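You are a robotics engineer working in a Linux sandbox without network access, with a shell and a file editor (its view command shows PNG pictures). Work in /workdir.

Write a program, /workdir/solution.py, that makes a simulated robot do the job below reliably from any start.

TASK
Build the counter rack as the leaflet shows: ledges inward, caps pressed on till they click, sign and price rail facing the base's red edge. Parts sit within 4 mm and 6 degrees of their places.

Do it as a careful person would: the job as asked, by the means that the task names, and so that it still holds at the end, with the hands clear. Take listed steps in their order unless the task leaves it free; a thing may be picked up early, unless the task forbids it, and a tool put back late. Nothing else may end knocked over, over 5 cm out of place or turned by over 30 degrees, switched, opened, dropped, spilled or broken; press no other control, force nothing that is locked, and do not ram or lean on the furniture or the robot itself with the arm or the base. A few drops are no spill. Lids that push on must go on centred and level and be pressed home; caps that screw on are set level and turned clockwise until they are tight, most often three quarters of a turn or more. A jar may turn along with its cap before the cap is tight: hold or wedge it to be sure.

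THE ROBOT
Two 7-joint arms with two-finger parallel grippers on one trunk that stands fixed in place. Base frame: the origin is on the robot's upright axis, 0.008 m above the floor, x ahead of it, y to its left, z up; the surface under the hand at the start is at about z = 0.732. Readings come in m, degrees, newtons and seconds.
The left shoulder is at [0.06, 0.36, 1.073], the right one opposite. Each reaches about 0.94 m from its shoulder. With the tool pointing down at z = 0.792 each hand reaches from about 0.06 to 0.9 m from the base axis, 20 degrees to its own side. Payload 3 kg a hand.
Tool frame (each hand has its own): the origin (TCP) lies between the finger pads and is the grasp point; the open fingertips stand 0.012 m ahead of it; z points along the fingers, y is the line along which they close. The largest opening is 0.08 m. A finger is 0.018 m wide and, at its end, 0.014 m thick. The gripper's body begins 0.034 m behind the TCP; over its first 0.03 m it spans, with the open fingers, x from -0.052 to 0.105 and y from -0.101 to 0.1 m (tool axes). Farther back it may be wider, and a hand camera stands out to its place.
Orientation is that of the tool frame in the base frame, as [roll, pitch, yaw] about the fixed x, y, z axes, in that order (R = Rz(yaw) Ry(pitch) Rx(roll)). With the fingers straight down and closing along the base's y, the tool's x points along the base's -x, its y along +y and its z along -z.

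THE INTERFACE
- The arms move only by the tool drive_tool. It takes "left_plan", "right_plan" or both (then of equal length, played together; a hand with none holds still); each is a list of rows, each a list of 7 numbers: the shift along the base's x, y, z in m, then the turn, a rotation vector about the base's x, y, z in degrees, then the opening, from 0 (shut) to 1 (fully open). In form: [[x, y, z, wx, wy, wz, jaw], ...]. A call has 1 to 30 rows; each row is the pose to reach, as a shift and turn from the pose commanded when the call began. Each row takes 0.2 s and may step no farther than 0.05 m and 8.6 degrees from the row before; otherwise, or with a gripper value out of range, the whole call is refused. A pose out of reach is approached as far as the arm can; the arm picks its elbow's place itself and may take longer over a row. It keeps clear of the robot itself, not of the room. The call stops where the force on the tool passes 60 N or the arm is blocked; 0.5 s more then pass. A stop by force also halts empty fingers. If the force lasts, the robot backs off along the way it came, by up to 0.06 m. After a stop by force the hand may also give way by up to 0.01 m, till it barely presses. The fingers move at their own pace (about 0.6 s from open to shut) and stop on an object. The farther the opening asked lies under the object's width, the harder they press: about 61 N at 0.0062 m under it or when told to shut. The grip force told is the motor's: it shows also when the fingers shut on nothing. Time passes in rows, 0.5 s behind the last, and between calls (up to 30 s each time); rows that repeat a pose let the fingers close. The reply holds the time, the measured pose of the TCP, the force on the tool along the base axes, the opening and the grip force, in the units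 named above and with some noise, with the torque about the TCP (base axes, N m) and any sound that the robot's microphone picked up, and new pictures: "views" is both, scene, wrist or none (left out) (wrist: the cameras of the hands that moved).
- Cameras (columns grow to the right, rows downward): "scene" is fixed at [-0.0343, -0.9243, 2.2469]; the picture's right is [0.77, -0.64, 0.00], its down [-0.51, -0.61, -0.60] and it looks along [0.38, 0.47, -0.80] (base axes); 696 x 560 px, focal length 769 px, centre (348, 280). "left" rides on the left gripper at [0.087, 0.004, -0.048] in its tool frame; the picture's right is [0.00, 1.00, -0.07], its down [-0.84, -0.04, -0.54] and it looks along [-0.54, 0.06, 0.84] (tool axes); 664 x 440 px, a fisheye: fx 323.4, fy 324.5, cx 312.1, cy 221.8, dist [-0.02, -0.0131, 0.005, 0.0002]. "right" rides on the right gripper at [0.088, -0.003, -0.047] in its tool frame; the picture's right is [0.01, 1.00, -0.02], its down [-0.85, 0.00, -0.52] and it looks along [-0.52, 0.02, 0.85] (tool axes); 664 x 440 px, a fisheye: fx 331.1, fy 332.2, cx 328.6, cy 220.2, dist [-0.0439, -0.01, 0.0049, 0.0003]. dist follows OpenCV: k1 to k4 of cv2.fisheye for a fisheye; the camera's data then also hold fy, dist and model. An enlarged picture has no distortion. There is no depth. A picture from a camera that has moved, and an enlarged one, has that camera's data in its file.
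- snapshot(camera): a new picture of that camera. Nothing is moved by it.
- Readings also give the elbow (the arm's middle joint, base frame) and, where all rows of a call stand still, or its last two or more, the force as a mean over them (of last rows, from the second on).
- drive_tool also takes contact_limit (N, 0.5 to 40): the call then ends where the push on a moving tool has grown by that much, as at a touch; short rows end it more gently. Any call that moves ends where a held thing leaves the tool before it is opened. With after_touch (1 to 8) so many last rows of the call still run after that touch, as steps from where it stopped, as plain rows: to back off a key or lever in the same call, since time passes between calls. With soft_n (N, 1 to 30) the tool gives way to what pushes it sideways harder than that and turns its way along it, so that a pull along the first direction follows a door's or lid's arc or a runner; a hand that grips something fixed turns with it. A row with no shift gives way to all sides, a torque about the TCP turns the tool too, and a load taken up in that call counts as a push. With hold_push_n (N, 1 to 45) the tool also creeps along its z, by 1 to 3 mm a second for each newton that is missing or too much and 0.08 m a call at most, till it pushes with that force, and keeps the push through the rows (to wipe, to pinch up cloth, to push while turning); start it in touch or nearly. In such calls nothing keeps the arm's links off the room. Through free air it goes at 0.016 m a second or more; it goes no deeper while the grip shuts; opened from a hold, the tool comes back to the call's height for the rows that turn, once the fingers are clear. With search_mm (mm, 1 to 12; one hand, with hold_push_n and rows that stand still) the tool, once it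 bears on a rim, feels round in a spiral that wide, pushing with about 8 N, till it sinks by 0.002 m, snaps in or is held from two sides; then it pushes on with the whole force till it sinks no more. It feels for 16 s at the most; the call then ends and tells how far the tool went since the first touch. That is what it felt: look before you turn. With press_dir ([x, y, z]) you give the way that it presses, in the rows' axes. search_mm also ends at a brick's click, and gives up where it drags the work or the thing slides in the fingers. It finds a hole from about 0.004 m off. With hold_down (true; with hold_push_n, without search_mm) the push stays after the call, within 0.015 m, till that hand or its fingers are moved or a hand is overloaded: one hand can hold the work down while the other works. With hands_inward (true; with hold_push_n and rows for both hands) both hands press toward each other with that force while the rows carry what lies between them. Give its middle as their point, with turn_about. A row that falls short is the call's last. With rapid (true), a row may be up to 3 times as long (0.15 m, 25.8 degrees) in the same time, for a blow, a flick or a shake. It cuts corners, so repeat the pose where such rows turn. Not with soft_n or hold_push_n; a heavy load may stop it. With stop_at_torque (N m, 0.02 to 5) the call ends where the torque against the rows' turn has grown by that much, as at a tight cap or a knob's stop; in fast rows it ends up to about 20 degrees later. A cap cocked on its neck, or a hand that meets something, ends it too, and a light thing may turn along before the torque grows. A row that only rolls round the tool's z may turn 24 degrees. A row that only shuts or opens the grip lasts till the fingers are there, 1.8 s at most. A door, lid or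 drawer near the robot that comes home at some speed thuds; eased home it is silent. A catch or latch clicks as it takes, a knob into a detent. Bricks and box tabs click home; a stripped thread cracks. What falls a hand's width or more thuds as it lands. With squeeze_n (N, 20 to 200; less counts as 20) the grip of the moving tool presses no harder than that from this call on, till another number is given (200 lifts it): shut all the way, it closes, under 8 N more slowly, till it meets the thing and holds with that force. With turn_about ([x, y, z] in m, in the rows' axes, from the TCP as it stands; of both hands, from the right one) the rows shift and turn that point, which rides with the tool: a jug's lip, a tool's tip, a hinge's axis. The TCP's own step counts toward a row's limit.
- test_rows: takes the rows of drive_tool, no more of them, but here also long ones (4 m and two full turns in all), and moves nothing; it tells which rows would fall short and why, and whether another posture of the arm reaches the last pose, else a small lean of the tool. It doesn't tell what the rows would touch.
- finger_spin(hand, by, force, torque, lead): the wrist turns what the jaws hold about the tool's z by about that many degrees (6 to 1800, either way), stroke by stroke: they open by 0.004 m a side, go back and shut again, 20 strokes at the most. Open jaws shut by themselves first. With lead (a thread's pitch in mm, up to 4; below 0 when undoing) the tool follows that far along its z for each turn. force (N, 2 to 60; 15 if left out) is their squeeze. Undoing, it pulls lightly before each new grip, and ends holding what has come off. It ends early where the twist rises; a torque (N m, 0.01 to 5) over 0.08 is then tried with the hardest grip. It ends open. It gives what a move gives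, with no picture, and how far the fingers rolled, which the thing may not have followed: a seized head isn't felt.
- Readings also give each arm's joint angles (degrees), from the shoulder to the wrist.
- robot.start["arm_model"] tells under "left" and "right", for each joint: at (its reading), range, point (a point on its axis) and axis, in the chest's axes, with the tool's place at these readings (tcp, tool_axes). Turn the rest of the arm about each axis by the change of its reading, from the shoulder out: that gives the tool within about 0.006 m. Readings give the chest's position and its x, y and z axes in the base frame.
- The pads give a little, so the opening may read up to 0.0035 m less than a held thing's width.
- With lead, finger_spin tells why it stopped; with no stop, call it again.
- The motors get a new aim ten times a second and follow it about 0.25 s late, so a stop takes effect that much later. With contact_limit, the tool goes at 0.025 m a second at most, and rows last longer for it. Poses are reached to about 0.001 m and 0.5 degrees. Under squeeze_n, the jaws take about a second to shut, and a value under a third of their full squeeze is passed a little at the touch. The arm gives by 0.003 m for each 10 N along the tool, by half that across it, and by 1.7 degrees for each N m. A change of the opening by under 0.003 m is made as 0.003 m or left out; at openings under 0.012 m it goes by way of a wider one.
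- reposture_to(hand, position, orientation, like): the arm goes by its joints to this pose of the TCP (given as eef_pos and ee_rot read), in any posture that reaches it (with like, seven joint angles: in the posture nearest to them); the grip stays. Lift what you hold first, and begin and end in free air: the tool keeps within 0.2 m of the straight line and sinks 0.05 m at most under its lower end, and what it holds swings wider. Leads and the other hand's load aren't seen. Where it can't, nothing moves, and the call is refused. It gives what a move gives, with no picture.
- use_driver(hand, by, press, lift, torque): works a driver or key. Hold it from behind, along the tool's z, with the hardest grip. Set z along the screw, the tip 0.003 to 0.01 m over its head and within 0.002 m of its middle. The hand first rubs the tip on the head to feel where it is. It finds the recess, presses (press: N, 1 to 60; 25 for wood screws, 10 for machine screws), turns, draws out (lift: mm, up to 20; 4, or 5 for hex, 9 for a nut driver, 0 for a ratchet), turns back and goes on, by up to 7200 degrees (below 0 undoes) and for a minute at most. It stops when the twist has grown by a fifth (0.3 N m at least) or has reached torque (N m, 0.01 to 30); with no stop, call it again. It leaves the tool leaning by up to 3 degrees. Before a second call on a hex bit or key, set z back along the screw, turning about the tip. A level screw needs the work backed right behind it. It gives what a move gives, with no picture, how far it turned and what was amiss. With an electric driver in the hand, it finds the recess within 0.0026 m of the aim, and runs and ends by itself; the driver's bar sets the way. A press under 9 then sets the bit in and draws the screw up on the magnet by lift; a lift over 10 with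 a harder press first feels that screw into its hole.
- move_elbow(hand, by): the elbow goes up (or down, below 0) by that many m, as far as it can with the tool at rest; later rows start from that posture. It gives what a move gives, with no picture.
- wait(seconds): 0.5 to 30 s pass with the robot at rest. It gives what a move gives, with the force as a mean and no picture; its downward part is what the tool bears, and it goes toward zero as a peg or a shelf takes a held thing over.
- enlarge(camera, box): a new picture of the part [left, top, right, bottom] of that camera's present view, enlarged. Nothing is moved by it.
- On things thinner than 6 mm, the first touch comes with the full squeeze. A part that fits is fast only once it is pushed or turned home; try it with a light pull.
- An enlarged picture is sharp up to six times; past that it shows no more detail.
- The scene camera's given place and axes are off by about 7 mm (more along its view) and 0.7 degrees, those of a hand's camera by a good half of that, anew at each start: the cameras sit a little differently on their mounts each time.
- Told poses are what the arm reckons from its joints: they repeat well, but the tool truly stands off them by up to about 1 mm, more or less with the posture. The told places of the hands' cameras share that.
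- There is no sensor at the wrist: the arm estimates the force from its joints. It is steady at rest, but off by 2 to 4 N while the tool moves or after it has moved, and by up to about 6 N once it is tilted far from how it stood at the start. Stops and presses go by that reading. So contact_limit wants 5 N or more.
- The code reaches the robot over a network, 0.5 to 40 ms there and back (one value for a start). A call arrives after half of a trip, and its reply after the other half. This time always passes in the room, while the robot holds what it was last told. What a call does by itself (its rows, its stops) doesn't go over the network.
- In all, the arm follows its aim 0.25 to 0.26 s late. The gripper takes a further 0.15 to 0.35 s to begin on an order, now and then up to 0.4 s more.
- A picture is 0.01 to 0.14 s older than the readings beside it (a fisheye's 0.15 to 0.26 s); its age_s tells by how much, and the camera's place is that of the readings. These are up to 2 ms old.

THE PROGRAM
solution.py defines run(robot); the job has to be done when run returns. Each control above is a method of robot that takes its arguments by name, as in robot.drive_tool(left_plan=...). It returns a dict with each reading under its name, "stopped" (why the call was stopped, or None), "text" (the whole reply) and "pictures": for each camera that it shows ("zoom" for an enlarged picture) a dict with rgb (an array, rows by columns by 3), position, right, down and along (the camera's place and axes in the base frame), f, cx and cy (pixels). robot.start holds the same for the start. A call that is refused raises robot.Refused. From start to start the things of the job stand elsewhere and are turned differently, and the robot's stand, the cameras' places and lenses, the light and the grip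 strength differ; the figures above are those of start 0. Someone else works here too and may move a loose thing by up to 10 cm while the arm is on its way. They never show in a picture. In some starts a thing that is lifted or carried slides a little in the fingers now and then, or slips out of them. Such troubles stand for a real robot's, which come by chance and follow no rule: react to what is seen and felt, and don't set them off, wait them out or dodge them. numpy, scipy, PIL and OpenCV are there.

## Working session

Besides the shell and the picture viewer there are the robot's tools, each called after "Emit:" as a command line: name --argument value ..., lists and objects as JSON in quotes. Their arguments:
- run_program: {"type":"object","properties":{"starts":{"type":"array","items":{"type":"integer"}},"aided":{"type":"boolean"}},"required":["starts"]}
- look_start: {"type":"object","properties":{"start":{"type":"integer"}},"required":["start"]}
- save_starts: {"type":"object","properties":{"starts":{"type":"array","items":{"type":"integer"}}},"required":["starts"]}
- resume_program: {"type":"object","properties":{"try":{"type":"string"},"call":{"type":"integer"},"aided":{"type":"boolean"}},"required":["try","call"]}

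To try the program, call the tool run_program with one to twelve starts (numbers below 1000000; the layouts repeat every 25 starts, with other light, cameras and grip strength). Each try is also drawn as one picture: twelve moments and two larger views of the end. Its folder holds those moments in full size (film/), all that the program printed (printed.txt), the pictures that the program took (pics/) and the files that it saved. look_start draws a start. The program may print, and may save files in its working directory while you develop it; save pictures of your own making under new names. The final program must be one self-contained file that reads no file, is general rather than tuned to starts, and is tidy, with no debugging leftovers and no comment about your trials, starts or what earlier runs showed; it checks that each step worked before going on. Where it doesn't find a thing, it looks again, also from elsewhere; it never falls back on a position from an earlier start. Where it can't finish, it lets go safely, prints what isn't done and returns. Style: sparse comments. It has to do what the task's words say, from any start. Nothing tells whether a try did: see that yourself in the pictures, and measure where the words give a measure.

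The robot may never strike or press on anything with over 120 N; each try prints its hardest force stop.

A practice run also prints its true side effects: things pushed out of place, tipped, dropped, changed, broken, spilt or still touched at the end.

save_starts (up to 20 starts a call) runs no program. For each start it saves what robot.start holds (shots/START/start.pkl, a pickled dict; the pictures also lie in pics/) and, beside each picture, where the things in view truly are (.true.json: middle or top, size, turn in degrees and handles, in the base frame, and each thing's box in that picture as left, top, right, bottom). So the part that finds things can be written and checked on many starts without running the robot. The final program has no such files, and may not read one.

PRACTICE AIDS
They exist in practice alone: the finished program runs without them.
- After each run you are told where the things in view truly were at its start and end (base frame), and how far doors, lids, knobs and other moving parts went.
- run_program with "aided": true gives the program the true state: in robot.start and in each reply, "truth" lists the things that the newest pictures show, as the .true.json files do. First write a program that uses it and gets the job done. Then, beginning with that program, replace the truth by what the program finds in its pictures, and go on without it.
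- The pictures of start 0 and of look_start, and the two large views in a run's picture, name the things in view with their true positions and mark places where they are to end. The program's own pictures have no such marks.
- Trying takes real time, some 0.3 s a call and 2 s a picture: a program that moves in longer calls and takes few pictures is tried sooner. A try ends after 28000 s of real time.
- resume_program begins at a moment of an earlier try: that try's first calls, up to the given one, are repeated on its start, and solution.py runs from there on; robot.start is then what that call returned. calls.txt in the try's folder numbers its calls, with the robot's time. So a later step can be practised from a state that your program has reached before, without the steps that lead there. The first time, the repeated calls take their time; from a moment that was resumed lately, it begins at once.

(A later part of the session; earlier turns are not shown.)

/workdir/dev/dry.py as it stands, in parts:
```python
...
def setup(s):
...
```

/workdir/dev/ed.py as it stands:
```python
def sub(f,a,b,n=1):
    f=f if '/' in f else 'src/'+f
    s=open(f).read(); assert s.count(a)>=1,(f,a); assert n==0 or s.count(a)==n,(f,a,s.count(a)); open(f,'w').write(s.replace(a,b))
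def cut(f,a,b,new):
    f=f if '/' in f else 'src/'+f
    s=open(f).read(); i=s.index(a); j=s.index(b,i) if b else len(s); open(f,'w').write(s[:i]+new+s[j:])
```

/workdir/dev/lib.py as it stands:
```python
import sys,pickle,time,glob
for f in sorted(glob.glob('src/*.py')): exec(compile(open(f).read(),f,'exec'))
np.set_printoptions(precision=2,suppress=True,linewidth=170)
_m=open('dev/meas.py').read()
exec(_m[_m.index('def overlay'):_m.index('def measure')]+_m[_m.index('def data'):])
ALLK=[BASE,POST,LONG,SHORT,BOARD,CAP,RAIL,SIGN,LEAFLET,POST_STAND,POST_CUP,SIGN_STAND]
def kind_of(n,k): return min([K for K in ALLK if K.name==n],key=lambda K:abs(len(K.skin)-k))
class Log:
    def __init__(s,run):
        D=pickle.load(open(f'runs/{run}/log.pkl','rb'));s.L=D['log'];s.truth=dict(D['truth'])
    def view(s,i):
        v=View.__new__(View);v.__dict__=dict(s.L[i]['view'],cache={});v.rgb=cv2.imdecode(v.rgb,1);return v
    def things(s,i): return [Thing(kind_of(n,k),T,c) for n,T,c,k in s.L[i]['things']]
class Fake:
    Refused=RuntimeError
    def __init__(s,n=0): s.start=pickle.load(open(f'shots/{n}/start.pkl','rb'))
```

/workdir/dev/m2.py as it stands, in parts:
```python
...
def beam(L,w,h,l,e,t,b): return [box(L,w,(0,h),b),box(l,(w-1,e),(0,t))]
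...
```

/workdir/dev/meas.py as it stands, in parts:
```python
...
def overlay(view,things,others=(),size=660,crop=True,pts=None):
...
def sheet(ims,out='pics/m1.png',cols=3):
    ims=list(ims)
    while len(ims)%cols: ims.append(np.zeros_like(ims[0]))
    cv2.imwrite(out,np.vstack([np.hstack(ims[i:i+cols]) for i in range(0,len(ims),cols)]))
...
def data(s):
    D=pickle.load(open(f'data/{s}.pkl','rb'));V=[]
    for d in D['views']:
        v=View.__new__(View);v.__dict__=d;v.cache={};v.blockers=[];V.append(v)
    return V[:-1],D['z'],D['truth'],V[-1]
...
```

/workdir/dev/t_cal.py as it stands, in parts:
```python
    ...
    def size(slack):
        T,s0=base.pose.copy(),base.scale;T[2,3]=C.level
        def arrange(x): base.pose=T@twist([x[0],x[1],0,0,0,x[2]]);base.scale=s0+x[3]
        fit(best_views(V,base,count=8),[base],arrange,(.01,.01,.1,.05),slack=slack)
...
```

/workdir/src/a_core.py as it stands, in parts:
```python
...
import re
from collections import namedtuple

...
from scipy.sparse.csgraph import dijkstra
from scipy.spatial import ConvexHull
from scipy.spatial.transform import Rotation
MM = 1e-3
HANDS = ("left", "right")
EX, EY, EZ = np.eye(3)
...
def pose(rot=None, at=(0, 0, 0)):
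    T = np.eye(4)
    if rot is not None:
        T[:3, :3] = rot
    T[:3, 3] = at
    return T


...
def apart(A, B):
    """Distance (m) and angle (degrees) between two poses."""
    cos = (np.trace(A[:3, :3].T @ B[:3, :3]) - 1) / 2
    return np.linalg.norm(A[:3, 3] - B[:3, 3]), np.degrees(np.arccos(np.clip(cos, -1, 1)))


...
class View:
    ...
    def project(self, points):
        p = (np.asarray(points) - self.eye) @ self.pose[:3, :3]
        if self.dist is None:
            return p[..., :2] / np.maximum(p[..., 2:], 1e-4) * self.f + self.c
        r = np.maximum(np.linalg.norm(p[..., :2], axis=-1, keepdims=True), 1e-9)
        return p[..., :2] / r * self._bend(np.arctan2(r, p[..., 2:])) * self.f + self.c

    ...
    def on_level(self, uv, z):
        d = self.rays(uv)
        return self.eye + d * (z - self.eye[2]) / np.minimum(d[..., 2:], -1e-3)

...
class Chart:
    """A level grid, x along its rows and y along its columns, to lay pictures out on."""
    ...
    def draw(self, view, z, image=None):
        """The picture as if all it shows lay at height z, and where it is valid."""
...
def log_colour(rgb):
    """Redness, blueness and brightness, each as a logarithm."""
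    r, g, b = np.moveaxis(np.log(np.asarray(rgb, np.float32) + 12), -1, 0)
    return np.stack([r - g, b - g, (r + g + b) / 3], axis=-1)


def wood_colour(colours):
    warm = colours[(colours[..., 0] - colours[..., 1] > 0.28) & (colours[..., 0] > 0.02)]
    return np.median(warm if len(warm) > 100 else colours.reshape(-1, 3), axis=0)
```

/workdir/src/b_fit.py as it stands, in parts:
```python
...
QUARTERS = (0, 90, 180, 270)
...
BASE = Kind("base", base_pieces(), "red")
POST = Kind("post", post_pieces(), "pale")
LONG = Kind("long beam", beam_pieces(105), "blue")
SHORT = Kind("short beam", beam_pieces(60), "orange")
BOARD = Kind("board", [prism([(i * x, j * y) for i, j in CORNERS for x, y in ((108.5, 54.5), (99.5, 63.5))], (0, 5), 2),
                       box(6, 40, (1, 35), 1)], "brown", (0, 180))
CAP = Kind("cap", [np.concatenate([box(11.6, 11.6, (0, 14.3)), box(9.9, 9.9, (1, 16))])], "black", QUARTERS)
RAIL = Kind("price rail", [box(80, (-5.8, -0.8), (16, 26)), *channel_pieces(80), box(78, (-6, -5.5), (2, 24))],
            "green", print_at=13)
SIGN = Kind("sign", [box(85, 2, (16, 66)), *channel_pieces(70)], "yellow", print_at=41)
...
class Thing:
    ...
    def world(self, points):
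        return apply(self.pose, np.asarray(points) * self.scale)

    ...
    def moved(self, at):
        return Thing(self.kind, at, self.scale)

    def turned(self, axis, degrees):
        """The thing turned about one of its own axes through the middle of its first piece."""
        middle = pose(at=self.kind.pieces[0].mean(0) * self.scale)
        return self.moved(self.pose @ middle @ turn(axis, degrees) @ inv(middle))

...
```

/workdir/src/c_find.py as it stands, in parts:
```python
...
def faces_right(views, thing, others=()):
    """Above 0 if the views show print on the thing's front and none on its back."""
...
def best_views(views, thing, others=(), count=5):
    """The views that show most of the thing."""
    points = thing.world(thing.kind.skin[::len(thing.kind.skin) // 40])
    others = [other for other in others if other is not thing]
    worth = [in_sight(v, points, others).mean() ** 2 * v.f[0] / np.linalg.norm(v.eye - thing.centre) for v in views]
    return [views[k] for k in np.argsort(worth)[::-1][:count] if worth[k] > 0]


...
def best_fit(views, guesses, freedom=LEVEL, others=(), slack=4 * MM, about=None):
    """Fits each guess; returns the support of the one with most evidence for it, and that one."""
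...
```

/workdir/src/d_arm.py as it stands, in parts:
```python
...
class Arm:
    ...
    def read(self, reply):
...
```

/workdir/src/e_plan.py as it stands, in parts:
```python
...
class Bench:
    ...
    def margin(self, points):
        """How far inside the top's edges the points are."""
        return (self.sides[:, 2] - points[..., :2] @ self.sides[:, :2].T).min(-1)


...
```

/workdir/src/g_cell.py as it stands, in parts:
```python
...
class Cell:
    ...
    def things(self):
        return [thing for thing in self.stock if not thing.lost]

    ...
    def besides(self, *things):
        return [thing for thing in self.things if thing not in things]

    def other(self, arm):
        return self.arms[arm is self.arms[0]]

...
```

```bash
cd /workdir && awk '($1>=268 && $1<=276)' runs/016_start0/trace.txt | cut -c1-140;  awk '($1>=496 && $1<=499)' runs/016_start10/trace.txt | cut -c1-140; grep -v '^\s*$' runs/016_start9/printed.txt | cut -c1-130 | awk -F'[][/]' '$2>=130 && $2<=200'; awk '($1>=170 && $1<=180)' runs/016_start9/trace.txt | cut -c1-140
```

```text
268 drive_tool 394.9 drive right [0.7601, -0.497, 0.939] [-0.5, -0.1, -1.0] 0.0312 
269 drive_tool 396.4 drive right [0.7602, -0.4967, 0.9151] [0.9, -0.1, 0.3] 0.0312 
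270 drive_tool 397.5 drive right [0.7598, -0.4969, 0.9152] [1.9, 0.0, 1.2] 0.0175 
271 drive_tool 399.4 drive right [0.7602, -0.4975, 0.9495] [-0.9, -0.3, -3.5] 0.0175 
272 drive_tool 401.1 drive right [0.7604, -0.4974, 0.9905] [1.4, -1.5, -2.0] 0.0175 
273 drive_tool 403.2 drive right [0.7156, -0.3337, 0.9847] [0.2, -0.8, -2.5] 0.0175 
274 drive_tool 405.3 drive right [0.6714, -0.1705, 0.9798] [-0.4, -0.8, -0.5] 0.0175 
275 move_elbow 406.1 follow right [0.6715, -0.1708, 0.9798] [-0.5, -0.7, -0.6] 0.0175 right hand out of reach, approached as far as the arm 
276 drive_tool 407.7 drive right [0.6347, -0.0342, 0.976] [-0.8, 0.5, -1.2] 0.0 stopped in row 6 (right hand): the held thing left the tool;
496 drive_tool 757.6 drive left [0.7008, 0.2263, 0.7889] [0.0, -0.2, -0.3] 0.0248 
497 drive_tool 759.2 drive left [0.7011, 0.2259, 0.7659] [-1.0, -0.4, -0.3] 0.0248 
498 drive_tool 760.3 drive left [0.7011, 0.2259, 0.7658] [-1.0, -0.4, -0.6] 0.0112 
499 drive_tool 762.0 drive left [0.7007, 0.2259, 0.8] [0.7, 0.0, -2.6] 0.0 stopped in row 7 (left hand): the held thing left the tool; the c
[130/29]    width 4.0 5.1
[137/30]    grip 0.90 [0.9] [-0.14 -0.03 -0.1 ] [-0.17 -0.01  0.09]
[143/31]    confirm long beam 0.91 [-0.02 -0.05] 0.08
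[143/31] aside short beam right [ 0.8  -0.24] [ 0.69 -0.47]
[149/32]    confirm short beam 0.95 [-0.02  0.19] 0.07
[155/32]    width 4.3 5.1
[161/33]    grip 0.94 [0.94] [ 0.18 -0.15  0.11] [ 0.13 -0.25  0.03]
[167/34]    confirm short beam 0.92 [0.77 0.31] 0.02
[167/34] aside short beam right [ 0.81 -0.19] [ 0.72 -0.51]
[174/35]    confirm short beam 0.95 [ 0.28 -0.18] 0.01
[177/35]    width 4.0 5.1
[178/35] TROUBLE the right arm has no clear way
[178/35] base [ 0.75 -0.01] [array([ 0.65, -0.01]), array([ 0.65, -0.01])] 0.0
[178/35] aside board left [0.69 0.23] [0.67 0.55]
[183/36]    confirm board 0.79 [-0.08 -0.56] 0.06
[186/36]    width 12.2 12.2
[193/37]    grip 0.90 [0.9] [0.68 0.3  0.14] [ 0.04  0.13 -0.03]
[199/38]    confirm board 0.84 [ 0.33 -0.66] 0.16
170 drive_tool 257.1 drive right [0.7569, -0.1998, 0.8013] [0.1, -0.1, 0.7] 0.013 
171 move_elbow 258.1 follow right [0.7567, -0.1994, 0.8013] [0.1, 0.0, 0.9] 0.013 right hand out of reach, approached as far as the arm can:
172 drive_tool 259.5 drive right [0.8048, -0.1887, 0.801] [-0.1, -0.4, 0.8] 0.013 
173 wait 260.5 glance right [0.805, -0.1886, 0.8012] [0.0, -0.2, 0.7] 0.013 
175 drive_tool 261.9 drive right [0.8058, -0.1882, 0.7854] [-0.1, 0.0, 1.7] 0.018 
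176 drive_tool 263.4 drive right [0.8056, -0.1882, 0.761] [0.0, 0.5, 2.1] 0.018 
177 drive_tool 264.6 drive right [0.8056, -0.1882, 0.761] [-0.1, 0.4, 2.0] 0.004 
178 drive_tool 266.5 drive right [0.8055, -0.1887, 0.7963] [0.3, -0.8, -0.9] 0.004 
179 drive_tool 273.3 drive left [0.4835, 0.4413, 1.0028] [-1.9, 0.0, 0.9] 0.0799 
180 drive_tool 275.4 drive left [0.5873, 0.3333, 0.9058] [-2.2, 0.1, -0.3] 0.0799 
```

```bash
cd /workdir && export OMP_NUM_THREADS=1
cat > src/c_hunt.py <<'E'


# ---------------------------------------------------------------- finding things that lie anyhow

class Palette:
    """The colours that the things, the bench and the room beyond it have in this light."""

    SHRINK = 3

    def __init__(self, views, things, bench):
        self.bench, samples = bench, defaultdict(list)
        self.woods = {hand: np.median([wood_colour(log_colour(v.rgb[::6, ::6])) for v in views if v.hand == hand], axis=0)
                      for hand in HANDS}
        for view in views:
            colours, (masks, _) = self.colours(view), self.cover(view, things)
            layers = sum(ndimage.binary_dilation(mask, iterations=2) for name, mask in masks.items() if name != "bench")
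            for name, mask in masks.items():
                samples[name].append(colours[ndimage.binary_erosion(mask) & (layers == (name != "bench"))])
        samples = {name: np.concatenate(found) for name, found in samples.items()}
        self.trees = {name: KDTree(found[::len(found) // 600 + 1]) for name, found in samples.items()}

    def colours(self, view):
        small = cv2.resize(view.rgb, None, fx=1 / self.SHRINK, fy=1 / self.SHRINK, interpolation=cv2.INTER_AREA)
        return (log_colour(small) - self.woods[view.hand]) / (0.04, 0.05, 0.4)

    def cover(self, view, things):
        """Where each kind should show in the shrunk picture, and up to what height it may hide others."""
        shape = np.int32(np.round(view.size[::-1] / self.SHRINK))
        ground = view.on_level(self.SHRINK * np.stack(np.indices(shape)[::-1], axis=-1) + 1, self.bench.level)
        on_bench = (self.bench.margin(ground) > 6 * MM) & (ground[..., 0] < 1.05)
        masks = defaultdict(lambda: np.zeros(shape, np.uint8), bench=on_bench, room=~on_bench)
        tops = np.zeros(shape, np.float32)
        pieces = [(t.kind.name, t.world(piece)) for t in things for piece in t.kind.pieces]
        for name, piece in sorted(pieces, key=lambda k: k[1][:, 2].max()):
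            if np.all((piece - view.eye) @ view.pose[:3, 2] < 0.01):
                continue
            uv = np.clip((view.project(piece) - 1) / self.SHRINK, -1e6, 1e6)
            outline = cv2.convexHull(np.int32(uv.round()))
            cv2.fillConvexPoly(masks[name], outline, 1)
            cv2.fillConvexPoly(tops, outline, piece[:, 2].max())
        return masks, tops

    def likeness(self, name, colours):
        return (self.trees[name].query(colours, [4], eps=0.3, distance_upper_bound=9)[0][..., 0] + 0.4) ** -3

    def votes(self, view, kind, things):
        """For each pixel: whether it looks more like the kind than like what should show there, and that one's height."""
        colours, (masks, tops) = self.colours(view), self.cover(view, things)
        wanted, expected = self.likeness(kind.name, colours), np.full(tops.shape, 0.008)
        for name, mask in masks.items():
            near = ndimage.binary_dilation(mask, iterations=2)
            expected[near] = np.maximum(expected[near], self.likeness(name, colours[near]))
        return cv2.resize(np.dstack([np.float32((wanted - expected) / (wanted + expected)), tops]), view.size)


class Haze:
    """How much the views speak for a thing of a kind, besides the known ones, at each point over the bench."""

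    def __init__(self, palette, chart, views, kind, known):
        self.step, self.low = chart.step, np.append(chart.low, palette.bench.level - chart.step)
        levels = self.low[2] + np.arange(0, 0.27, chart.step)
        total, count = np.zeros((2, len(levels), *chart.shape), np.float32)
        for view in views:
            votes = palette.votes(view, kind, known)
            for k, z in enumerate(levels):
                laid, valid = chart.draw(view, z, votes)
                vote, top = laid[..., 0], laid[..., 1]
                valid &= (vote > 0) | (top < z)
                total[k] += valid * np.minimum(vote, 2 * vote)
                count[k] += valid
        inner = np.moveaxis((total - 1) / (count + 1), 0, 2)[1:-1, 1:-1, 1:-1]
        self.field = np.pad(inner, 1, constant_values=-2)

    def at(self, points):
        cells = np.clip(np.rint((points - self.low) / self.step).astype(int), 0, np.array(self.field.shape) - 1)
        return self.field[cells[..., 0], cells[..., 1], cells[..., 2]]

    def guesses(self, kind, scale, count):
        """Unlike poses in which the thing lies deepest in the haze, found by trial and error."""
        dice = np.random.default_rng(0)
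        points = 0.95 * scale * (dice.choice(kind.skin, 70) - kind.centre)
        cells = np.argwhere(self.field > min(0.5 * self.field.max(), self.field.max() - 0.1))
        places = self.low + self.step * dice.choice(cells, (250, 1))
        attitudes = np.tile(np.eye(3), (250, 1, 1, 1))
        for spread in np.geomspace(2, 0.03, 22):
            turns = Rotation.from_rotvec(spread * dice.normal(size=(30, 3)) * dice.random((30, 3))).as_matrix()
            shifts = dice.normal(size=(30, 3)) * dice.random((30, 1)) * (2 * MM + 0.3 * min(spread, 0.5) * kind.radius)
            places = np.hstack([places, places + shifts])
            attitudes = np.hstack([attitudes, attitudes @ turns])
            worth = self.at(places[:, :, None] + points @ attitudes.swapaxes(2, 3)).mean(2)
            best = np.arange(len(worth))[:, None], worth.argmax(1)[:, None]
            places, attitudes = places[best], attitudes[best]
        found = []
        for k in np.argsort(-worth.max(1)):
            guess = Thing(kind, pose(attitudes[k, 0], places[k, 0]) @ pose(at=-scale * kind.centre), scale)
            guess.score=worth[k].max()
            if len(found) < count and all(np.abs(guess.corners - other.corners).max() > 0.012 for other in found):
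                found.append(guess)
        return found


def lookalikes(thing):
    """The poses in which the thing fills much the same space."""
    if thing.kind is CAP:
        return [thing.turned(EX, roll) for roll in QUARTERS] + [thing.turned(EY, pitch) for pitch in (90, 270)]
    yaws = QUARTERS if thing.kind is POST else (0, 180)
    return [thing.turned(EX, roll).turned(EZ, yaw) for roll in (0, 180) for yaw in yaws]


ANYHOW = (5, 5, 5, 15, 15, 15)


def hunt(haze, views, kind, scale, known):
    """The likeliest pose of a thing in the haze, and how well the views bear out its edges."""
    guesses = haze.guesses(kind, scale, 8)
    views = best_views(views, guesses[0], known)
    _, best = best_fit(views, guesses, ANYHOW, known, 6 * MM)
    rolled = [best.turned(kind.length, roll) for roll in (-40, -20, 20, 40)]
    slid = [best.moved(best.pose @ pose(at=by * MM * kind.length)) for by in (-14, -7, 7, 14)]
    _, best = best_fit(views, [*lookalikes(best), *rolled, *slid], ANYHOW, known)
    guesses = lookalikes(best)
    return best_fit(views, [guess for guess in guesses if faces_right(views, guess, known) >= 0] or guesses, ANYHOW, known)
E
python3 - <<'E'
exec(open('dev/ed.py').read())
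sub('a_core.py',"from collections import namedtuple","from collections import defaultdict, namedtuple")
sub('a_core.py',"import ConvexHull","import ConvexHull, KDTree")
E
cat > dev/t.py <<'E'
exec(open('dev/dry.py').read())
import builtins;P=builtins.print
G=Log('016_start0');j=setup(0);t0=time.time()
pal=Palette([G.view(i) for i in range(20)],G.things(22),j.bench);P(time.time()-t0,{k:t.n for k,t in pal.trees.items()})
V=[G.view(i) for i in (53,54,55)];known=G.things(53)
c=np.array([.63,-.03]);h=Haze(pal,Chart(c-.3,c+.3,3*MM),V,POST,known);P(time.time()-t0)
P([(g.centre,round(g.score,2)) for g in h.guesses(POST,j.scale,8)],time.time()-t0)
w,t=hunt(h,V,POST,j.scale,known);P(w,t.centre*1e3,time.time()-t0)
vi=lambda v,k,known:cv2.resize(np.uint8(np.dstack([127+127*pal.votes(v,k,known)[...,0]]*3)),(330,330))
sheet([overlay(v,[t],known,330,False) for v in V]+[overlay(V[0],[t],known,330)]+[vi(v,POST,known) for v in V]+[vi(V[0],BOARD,[k for k in known if k.kind is not BOARD])],cols=4)
E
python3 dev/t.py
```

```text
0.44014525413513184 {'bench': 600, 'room': 600, 'long beam': 588, 'short beam': 587, 'board': 600, 'sign stand': 570, 'base': 595, 'post stand': 553, 'cap': 570, 'price rail': 0, 'sign': 405, 'post': 566, 'leaflet': 590}
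0.9867048263549805
[(array([ 0.57, -0.  ,  0.75]), np.float32(0.15)), (array([ 0.57, -0.  ,  0.75]), np.float32(0.11)), (array([ 0.57, -0.  ,  0.75]), np.float32(0.1)), (array([ 0.57, -0.01,  0.75]), np.float32(0.09)), (array([0.56, 0.01, 0.75]), np.float32(0.09)), (array([0.56, 0.  , 0.76]), np.float32(0.09)), (array([0.56, 0.01, 0.75]), np.float32(0.07)), (array([0.56, 0.  , 0.75]), np.float32(0.07))] 1.3956727981567383
0.8569274149819129 [568.12  -5.96 757.26] 2.6899170875549316
```

View /workdir/pics/m1.png

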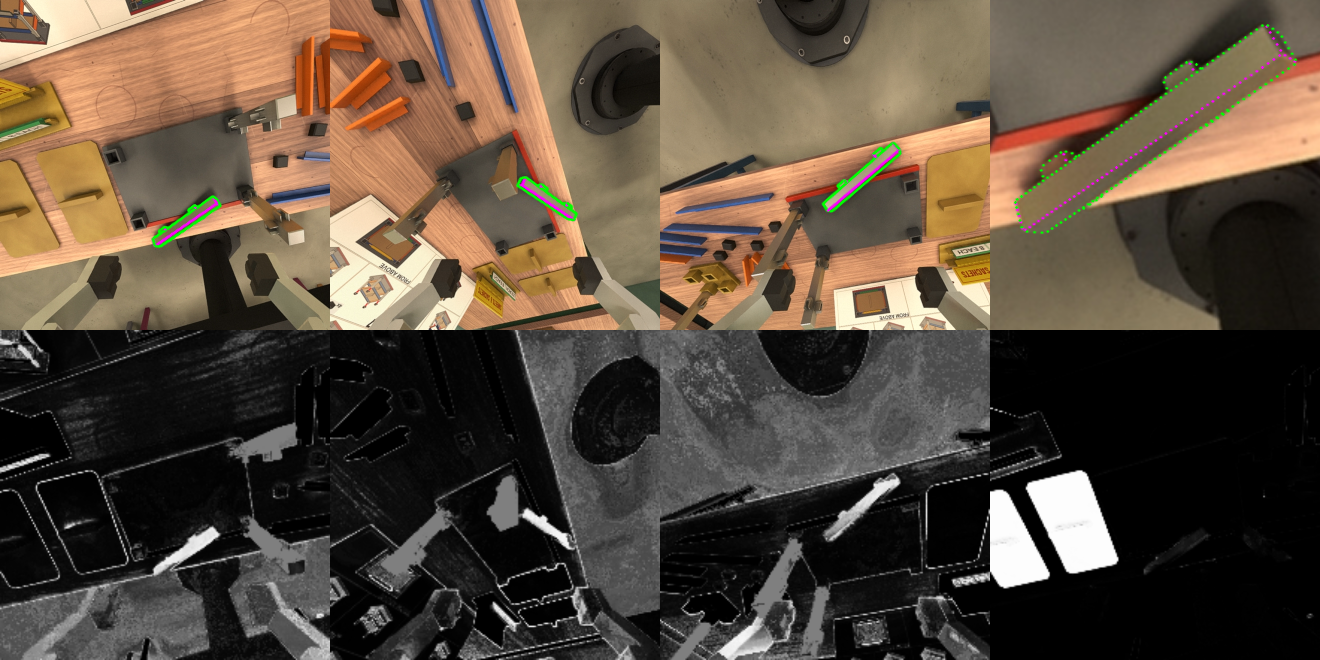

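```bash
cd /workdir && export OMP_NUM_THREADS=1; python3 - <<'E'
exec(open('dev/ed.py').read())
cut('c_hunt.py',"            colours, (masks, _) = self","        samples = {name",'''            colours, layers = self.colours(view), self.layers(view, things)
            tops = np.max(list(layers.values()), axis=0)
            for name, layer in layers.items():
                samples[name].append(colours[ndimage.binary_erosion(layer == tops)])
''')
cut('c_hunt.py',"    def cover(self","    def likeness",'''    def layers(self, view, things):
        """For each kind, a shrunk picture of how high it stands where it should show."""
        shape = np.int32(np.round(view.size[::-1] / self.SHRINK))
        ground = view.on_level(self.SHRINK * np.stack(np.indices(shape)[::-1], axis=-1) + 1, self.bench.level)
        on_bench = (self.bench.margin(ground) > 6 * MM) & (ground[..., 0] < 1.05)
        layers = defaultdict(lambda: np.zeros(shape), bench=on_bench * MM, room=~on_bench * MM)
        pieces = [(thing.kind.name, thing.world(piece)) for thing in things for piece in thing.kind.pieces]
        for name, piece in sorted(pieces, key=lambda k: k[1][:, 2].max()):
            if np.any((piece - view.eye) @ view.pose[:3, 2] > 0.01):
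                uv = np.clip((view.project(piece) - 1) / self.SHRINK, -1e4, 1e4)
                cv2.fillConvexPoly(layers[name], cv2.convexHull(np.int32(uv.round())), piece[:, 2].max())
        return layers

''')
cut('c_hunt.py',"        colours, (masks, tops) = self","            expected[near] =",'''        colours, layers = self.colours(view), self.layers(view, things)
        tops = np.max(list(layers.values()), axis=0)
        wanted, expected = self.likeness(kind.name, colours), np.full(tops.shape, 0.008)
        for name, layer in layers.items():
            near = ndimage.binary_dilation(layer, iterations=2)
''')
sub('c_hunt.py',"np.dstack([np.float32((wanted - expected) / (wanted + expected)), tops])","np.float32(np.dstack([(wanted - expected) / (wanted + expected), tops]))")
E
cat > dev/t.py <<'E'
exec(open('dev/dry.py').read())
import builtins;P=builtins.print
for s in sys.argv[1:]:
    j=setup(s);V,z,_,_=data(s);pal=Palette(V,j.things,j.bench);out=[]
    for K in (BASE,POST,LONG,SHORT,BOARD,CAP,RAIL,SIGN):
        t=[t for t in j.things if t.kind is K][0];known=j.besides(t);W=best_views(V,t,known,5);t0=time.time()
        h=Haze(pal,Chart(t.centre-.25,t.centre+.3,3*MM),W,K,known);w,f=hunt(h,W,K,j.scale,known)
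        out.append('%s %.2f %.0f/%.0f'%(K.name[:5],w,1e3*np.linalg.norm(f.centre-t.centre),min(apart(f.pose@S,t.pose)[1] for S in K.symmetries)))
    P(s,*out,'%.1fs'%(time.time()-t0),sep=' | ',flush=True)
E
(python3 dev/t.py 26 4 10 0 2 3 > /tmp/a.txt 2>&1 &  python3 dev/t.py 11 9 5 6 7 8 > /tmp/b.txt 2>&1; wait); cat /tmp/a.txt /tmp/b.txt
```

```text
26 | base 0.91 0/0 | post 0.49 29/147 | long  0.97 0/1 | short 0.96 0/1 | board 0.82 1/1 | cap 0.97 0/1 | price 0.94 0/1 | sign 0.96 1/1 | 2.0s
4 | base 0.89 0/0 | post 0.88 0/0 | long  0.98 0/1 | short 0.92 0/0 | board 0.84 1/1 | cap 0.99 0/2 | price 0.81 9/180 | sign 0.71 5/180 | 2.1s
10 | base 0.91 0/0 | post 0.91 0/0 | long  0.76 6/180 | short 0.92 0/0 | board 0.76 1/1 | cap 0.99 0/0 | price 0.81 6/180 | sign 0.76 15/36 | 2.0s
0 | base 0.85 0/0 | post 0.86 0/0 | long  0.77 6/180 | short 0.94 0/1 | board 0.90 0/0 | cap 0.99 0/1 | price 0.84 4/179 | sign 0.59 21/148 | 2.0s
2 | base 0.92 0/0 | post 0.94 0/0 | long  0.98 0/1 | short 0.98 1/0 | board 0.84 1/2 | cap 0.99 2/179 | price 0.94 2/180 | sign 0.91 1/180 | 2.1s
3 | base 0.92 0/0 | post 0.93 0/0 | long  0.97 0/0 | short 0.96 0/1 | board 0.92 0/0 | cap 0.98 0/2 | price 0.75 12/180 | sign 0.71 44/92 | 2.0s
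11 | base 0.85 0/0 | post 0.82 0/0 | long  0.99 0/0 | short 0.93 0/2 | board 0.86 0/0 | cap 0.99 0/1 | price 0.97 2/180 | sign 0.50 38/132 | 2.0s
9 | base 0.91 0/0 | post 0.93 0/0 | long  0.98 0/1 | short 0.92 0/0 | board 0.90 0/0 | cap 0.99 0/1 | price 0.97 2/180 | sign 0.70 16/150 | 2.0s
5 | base 0.91 0/0 | post 0.92 0/0 | long  0.77 4/180 | short 0.93 0/0 | board 0.82 2/2 | cap 0.96 0/3 | price 0.79 12/180 | sign 0.44 57/164 | 2.0s
6 | base 0.88 0/0 | post 0.91 0/0 | long  0.75 4/180 | short 0.95 0/0 | board 0.76 1/1 | cap 0.98 2/179 | price 0.83 2/3 | sign 0.83 1/180 | 2.1s
7 | base 0.86 0/0 | post 0.84 0/0 | long  0.98 0/0 | short 0.96 0/0 | board 0.88 0/0 | cap 0.99 0/2 | price 0.85 14/180 | sign 0.70 8/130 | 2.0s
8 | base 0.93 0/0 | post 0.93 0/0 | long  0.98 0/1 | short 0.93 0/0 | board 0.90 0/1 | cap 0.98 0/2 | price 0.99 2/180 | sign 0.90 0/1 | 2.0s
```

```bash
cd /workdir && wc -l src/*.py dev/*.py && cat mk.sh
```

```text
   215 src/a_core.py
   346 src/b_fit.py
   197 src/c_find.py
   109 src/c_fine.py
   119 src/c_hunt.py
   243 src/d_arm.py
   232 src/e_plan.py
   111 src/f_rack.py
   205 src/g_cell.py
   222 src/h_handle.py
   192 src/j_job.py
    43 dev/debug.py
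    61 dev/dry.py
    18 dev/e1.py
    30 dev/e2.py
    21 dev/e3.py
    31 dev/e4.py
    18 dev/e5.py
    15 dev/e6.py
     6 dev/ed.py
    47 dev/explib.py
    16 dev/lib.py
     8 dev/m0.py
    22 dev/m1.py
    32 dev/m2.py
    41 dev/m3.py
    70 dev/meas.py
     9 dev/t.py
    22 dev/t2.py
    26 dev/t_cal.py
     7 dev/tr.py
  2734 total
cat src/*.py dev/debug.py > solution.py && python3 -c "import solution"
```

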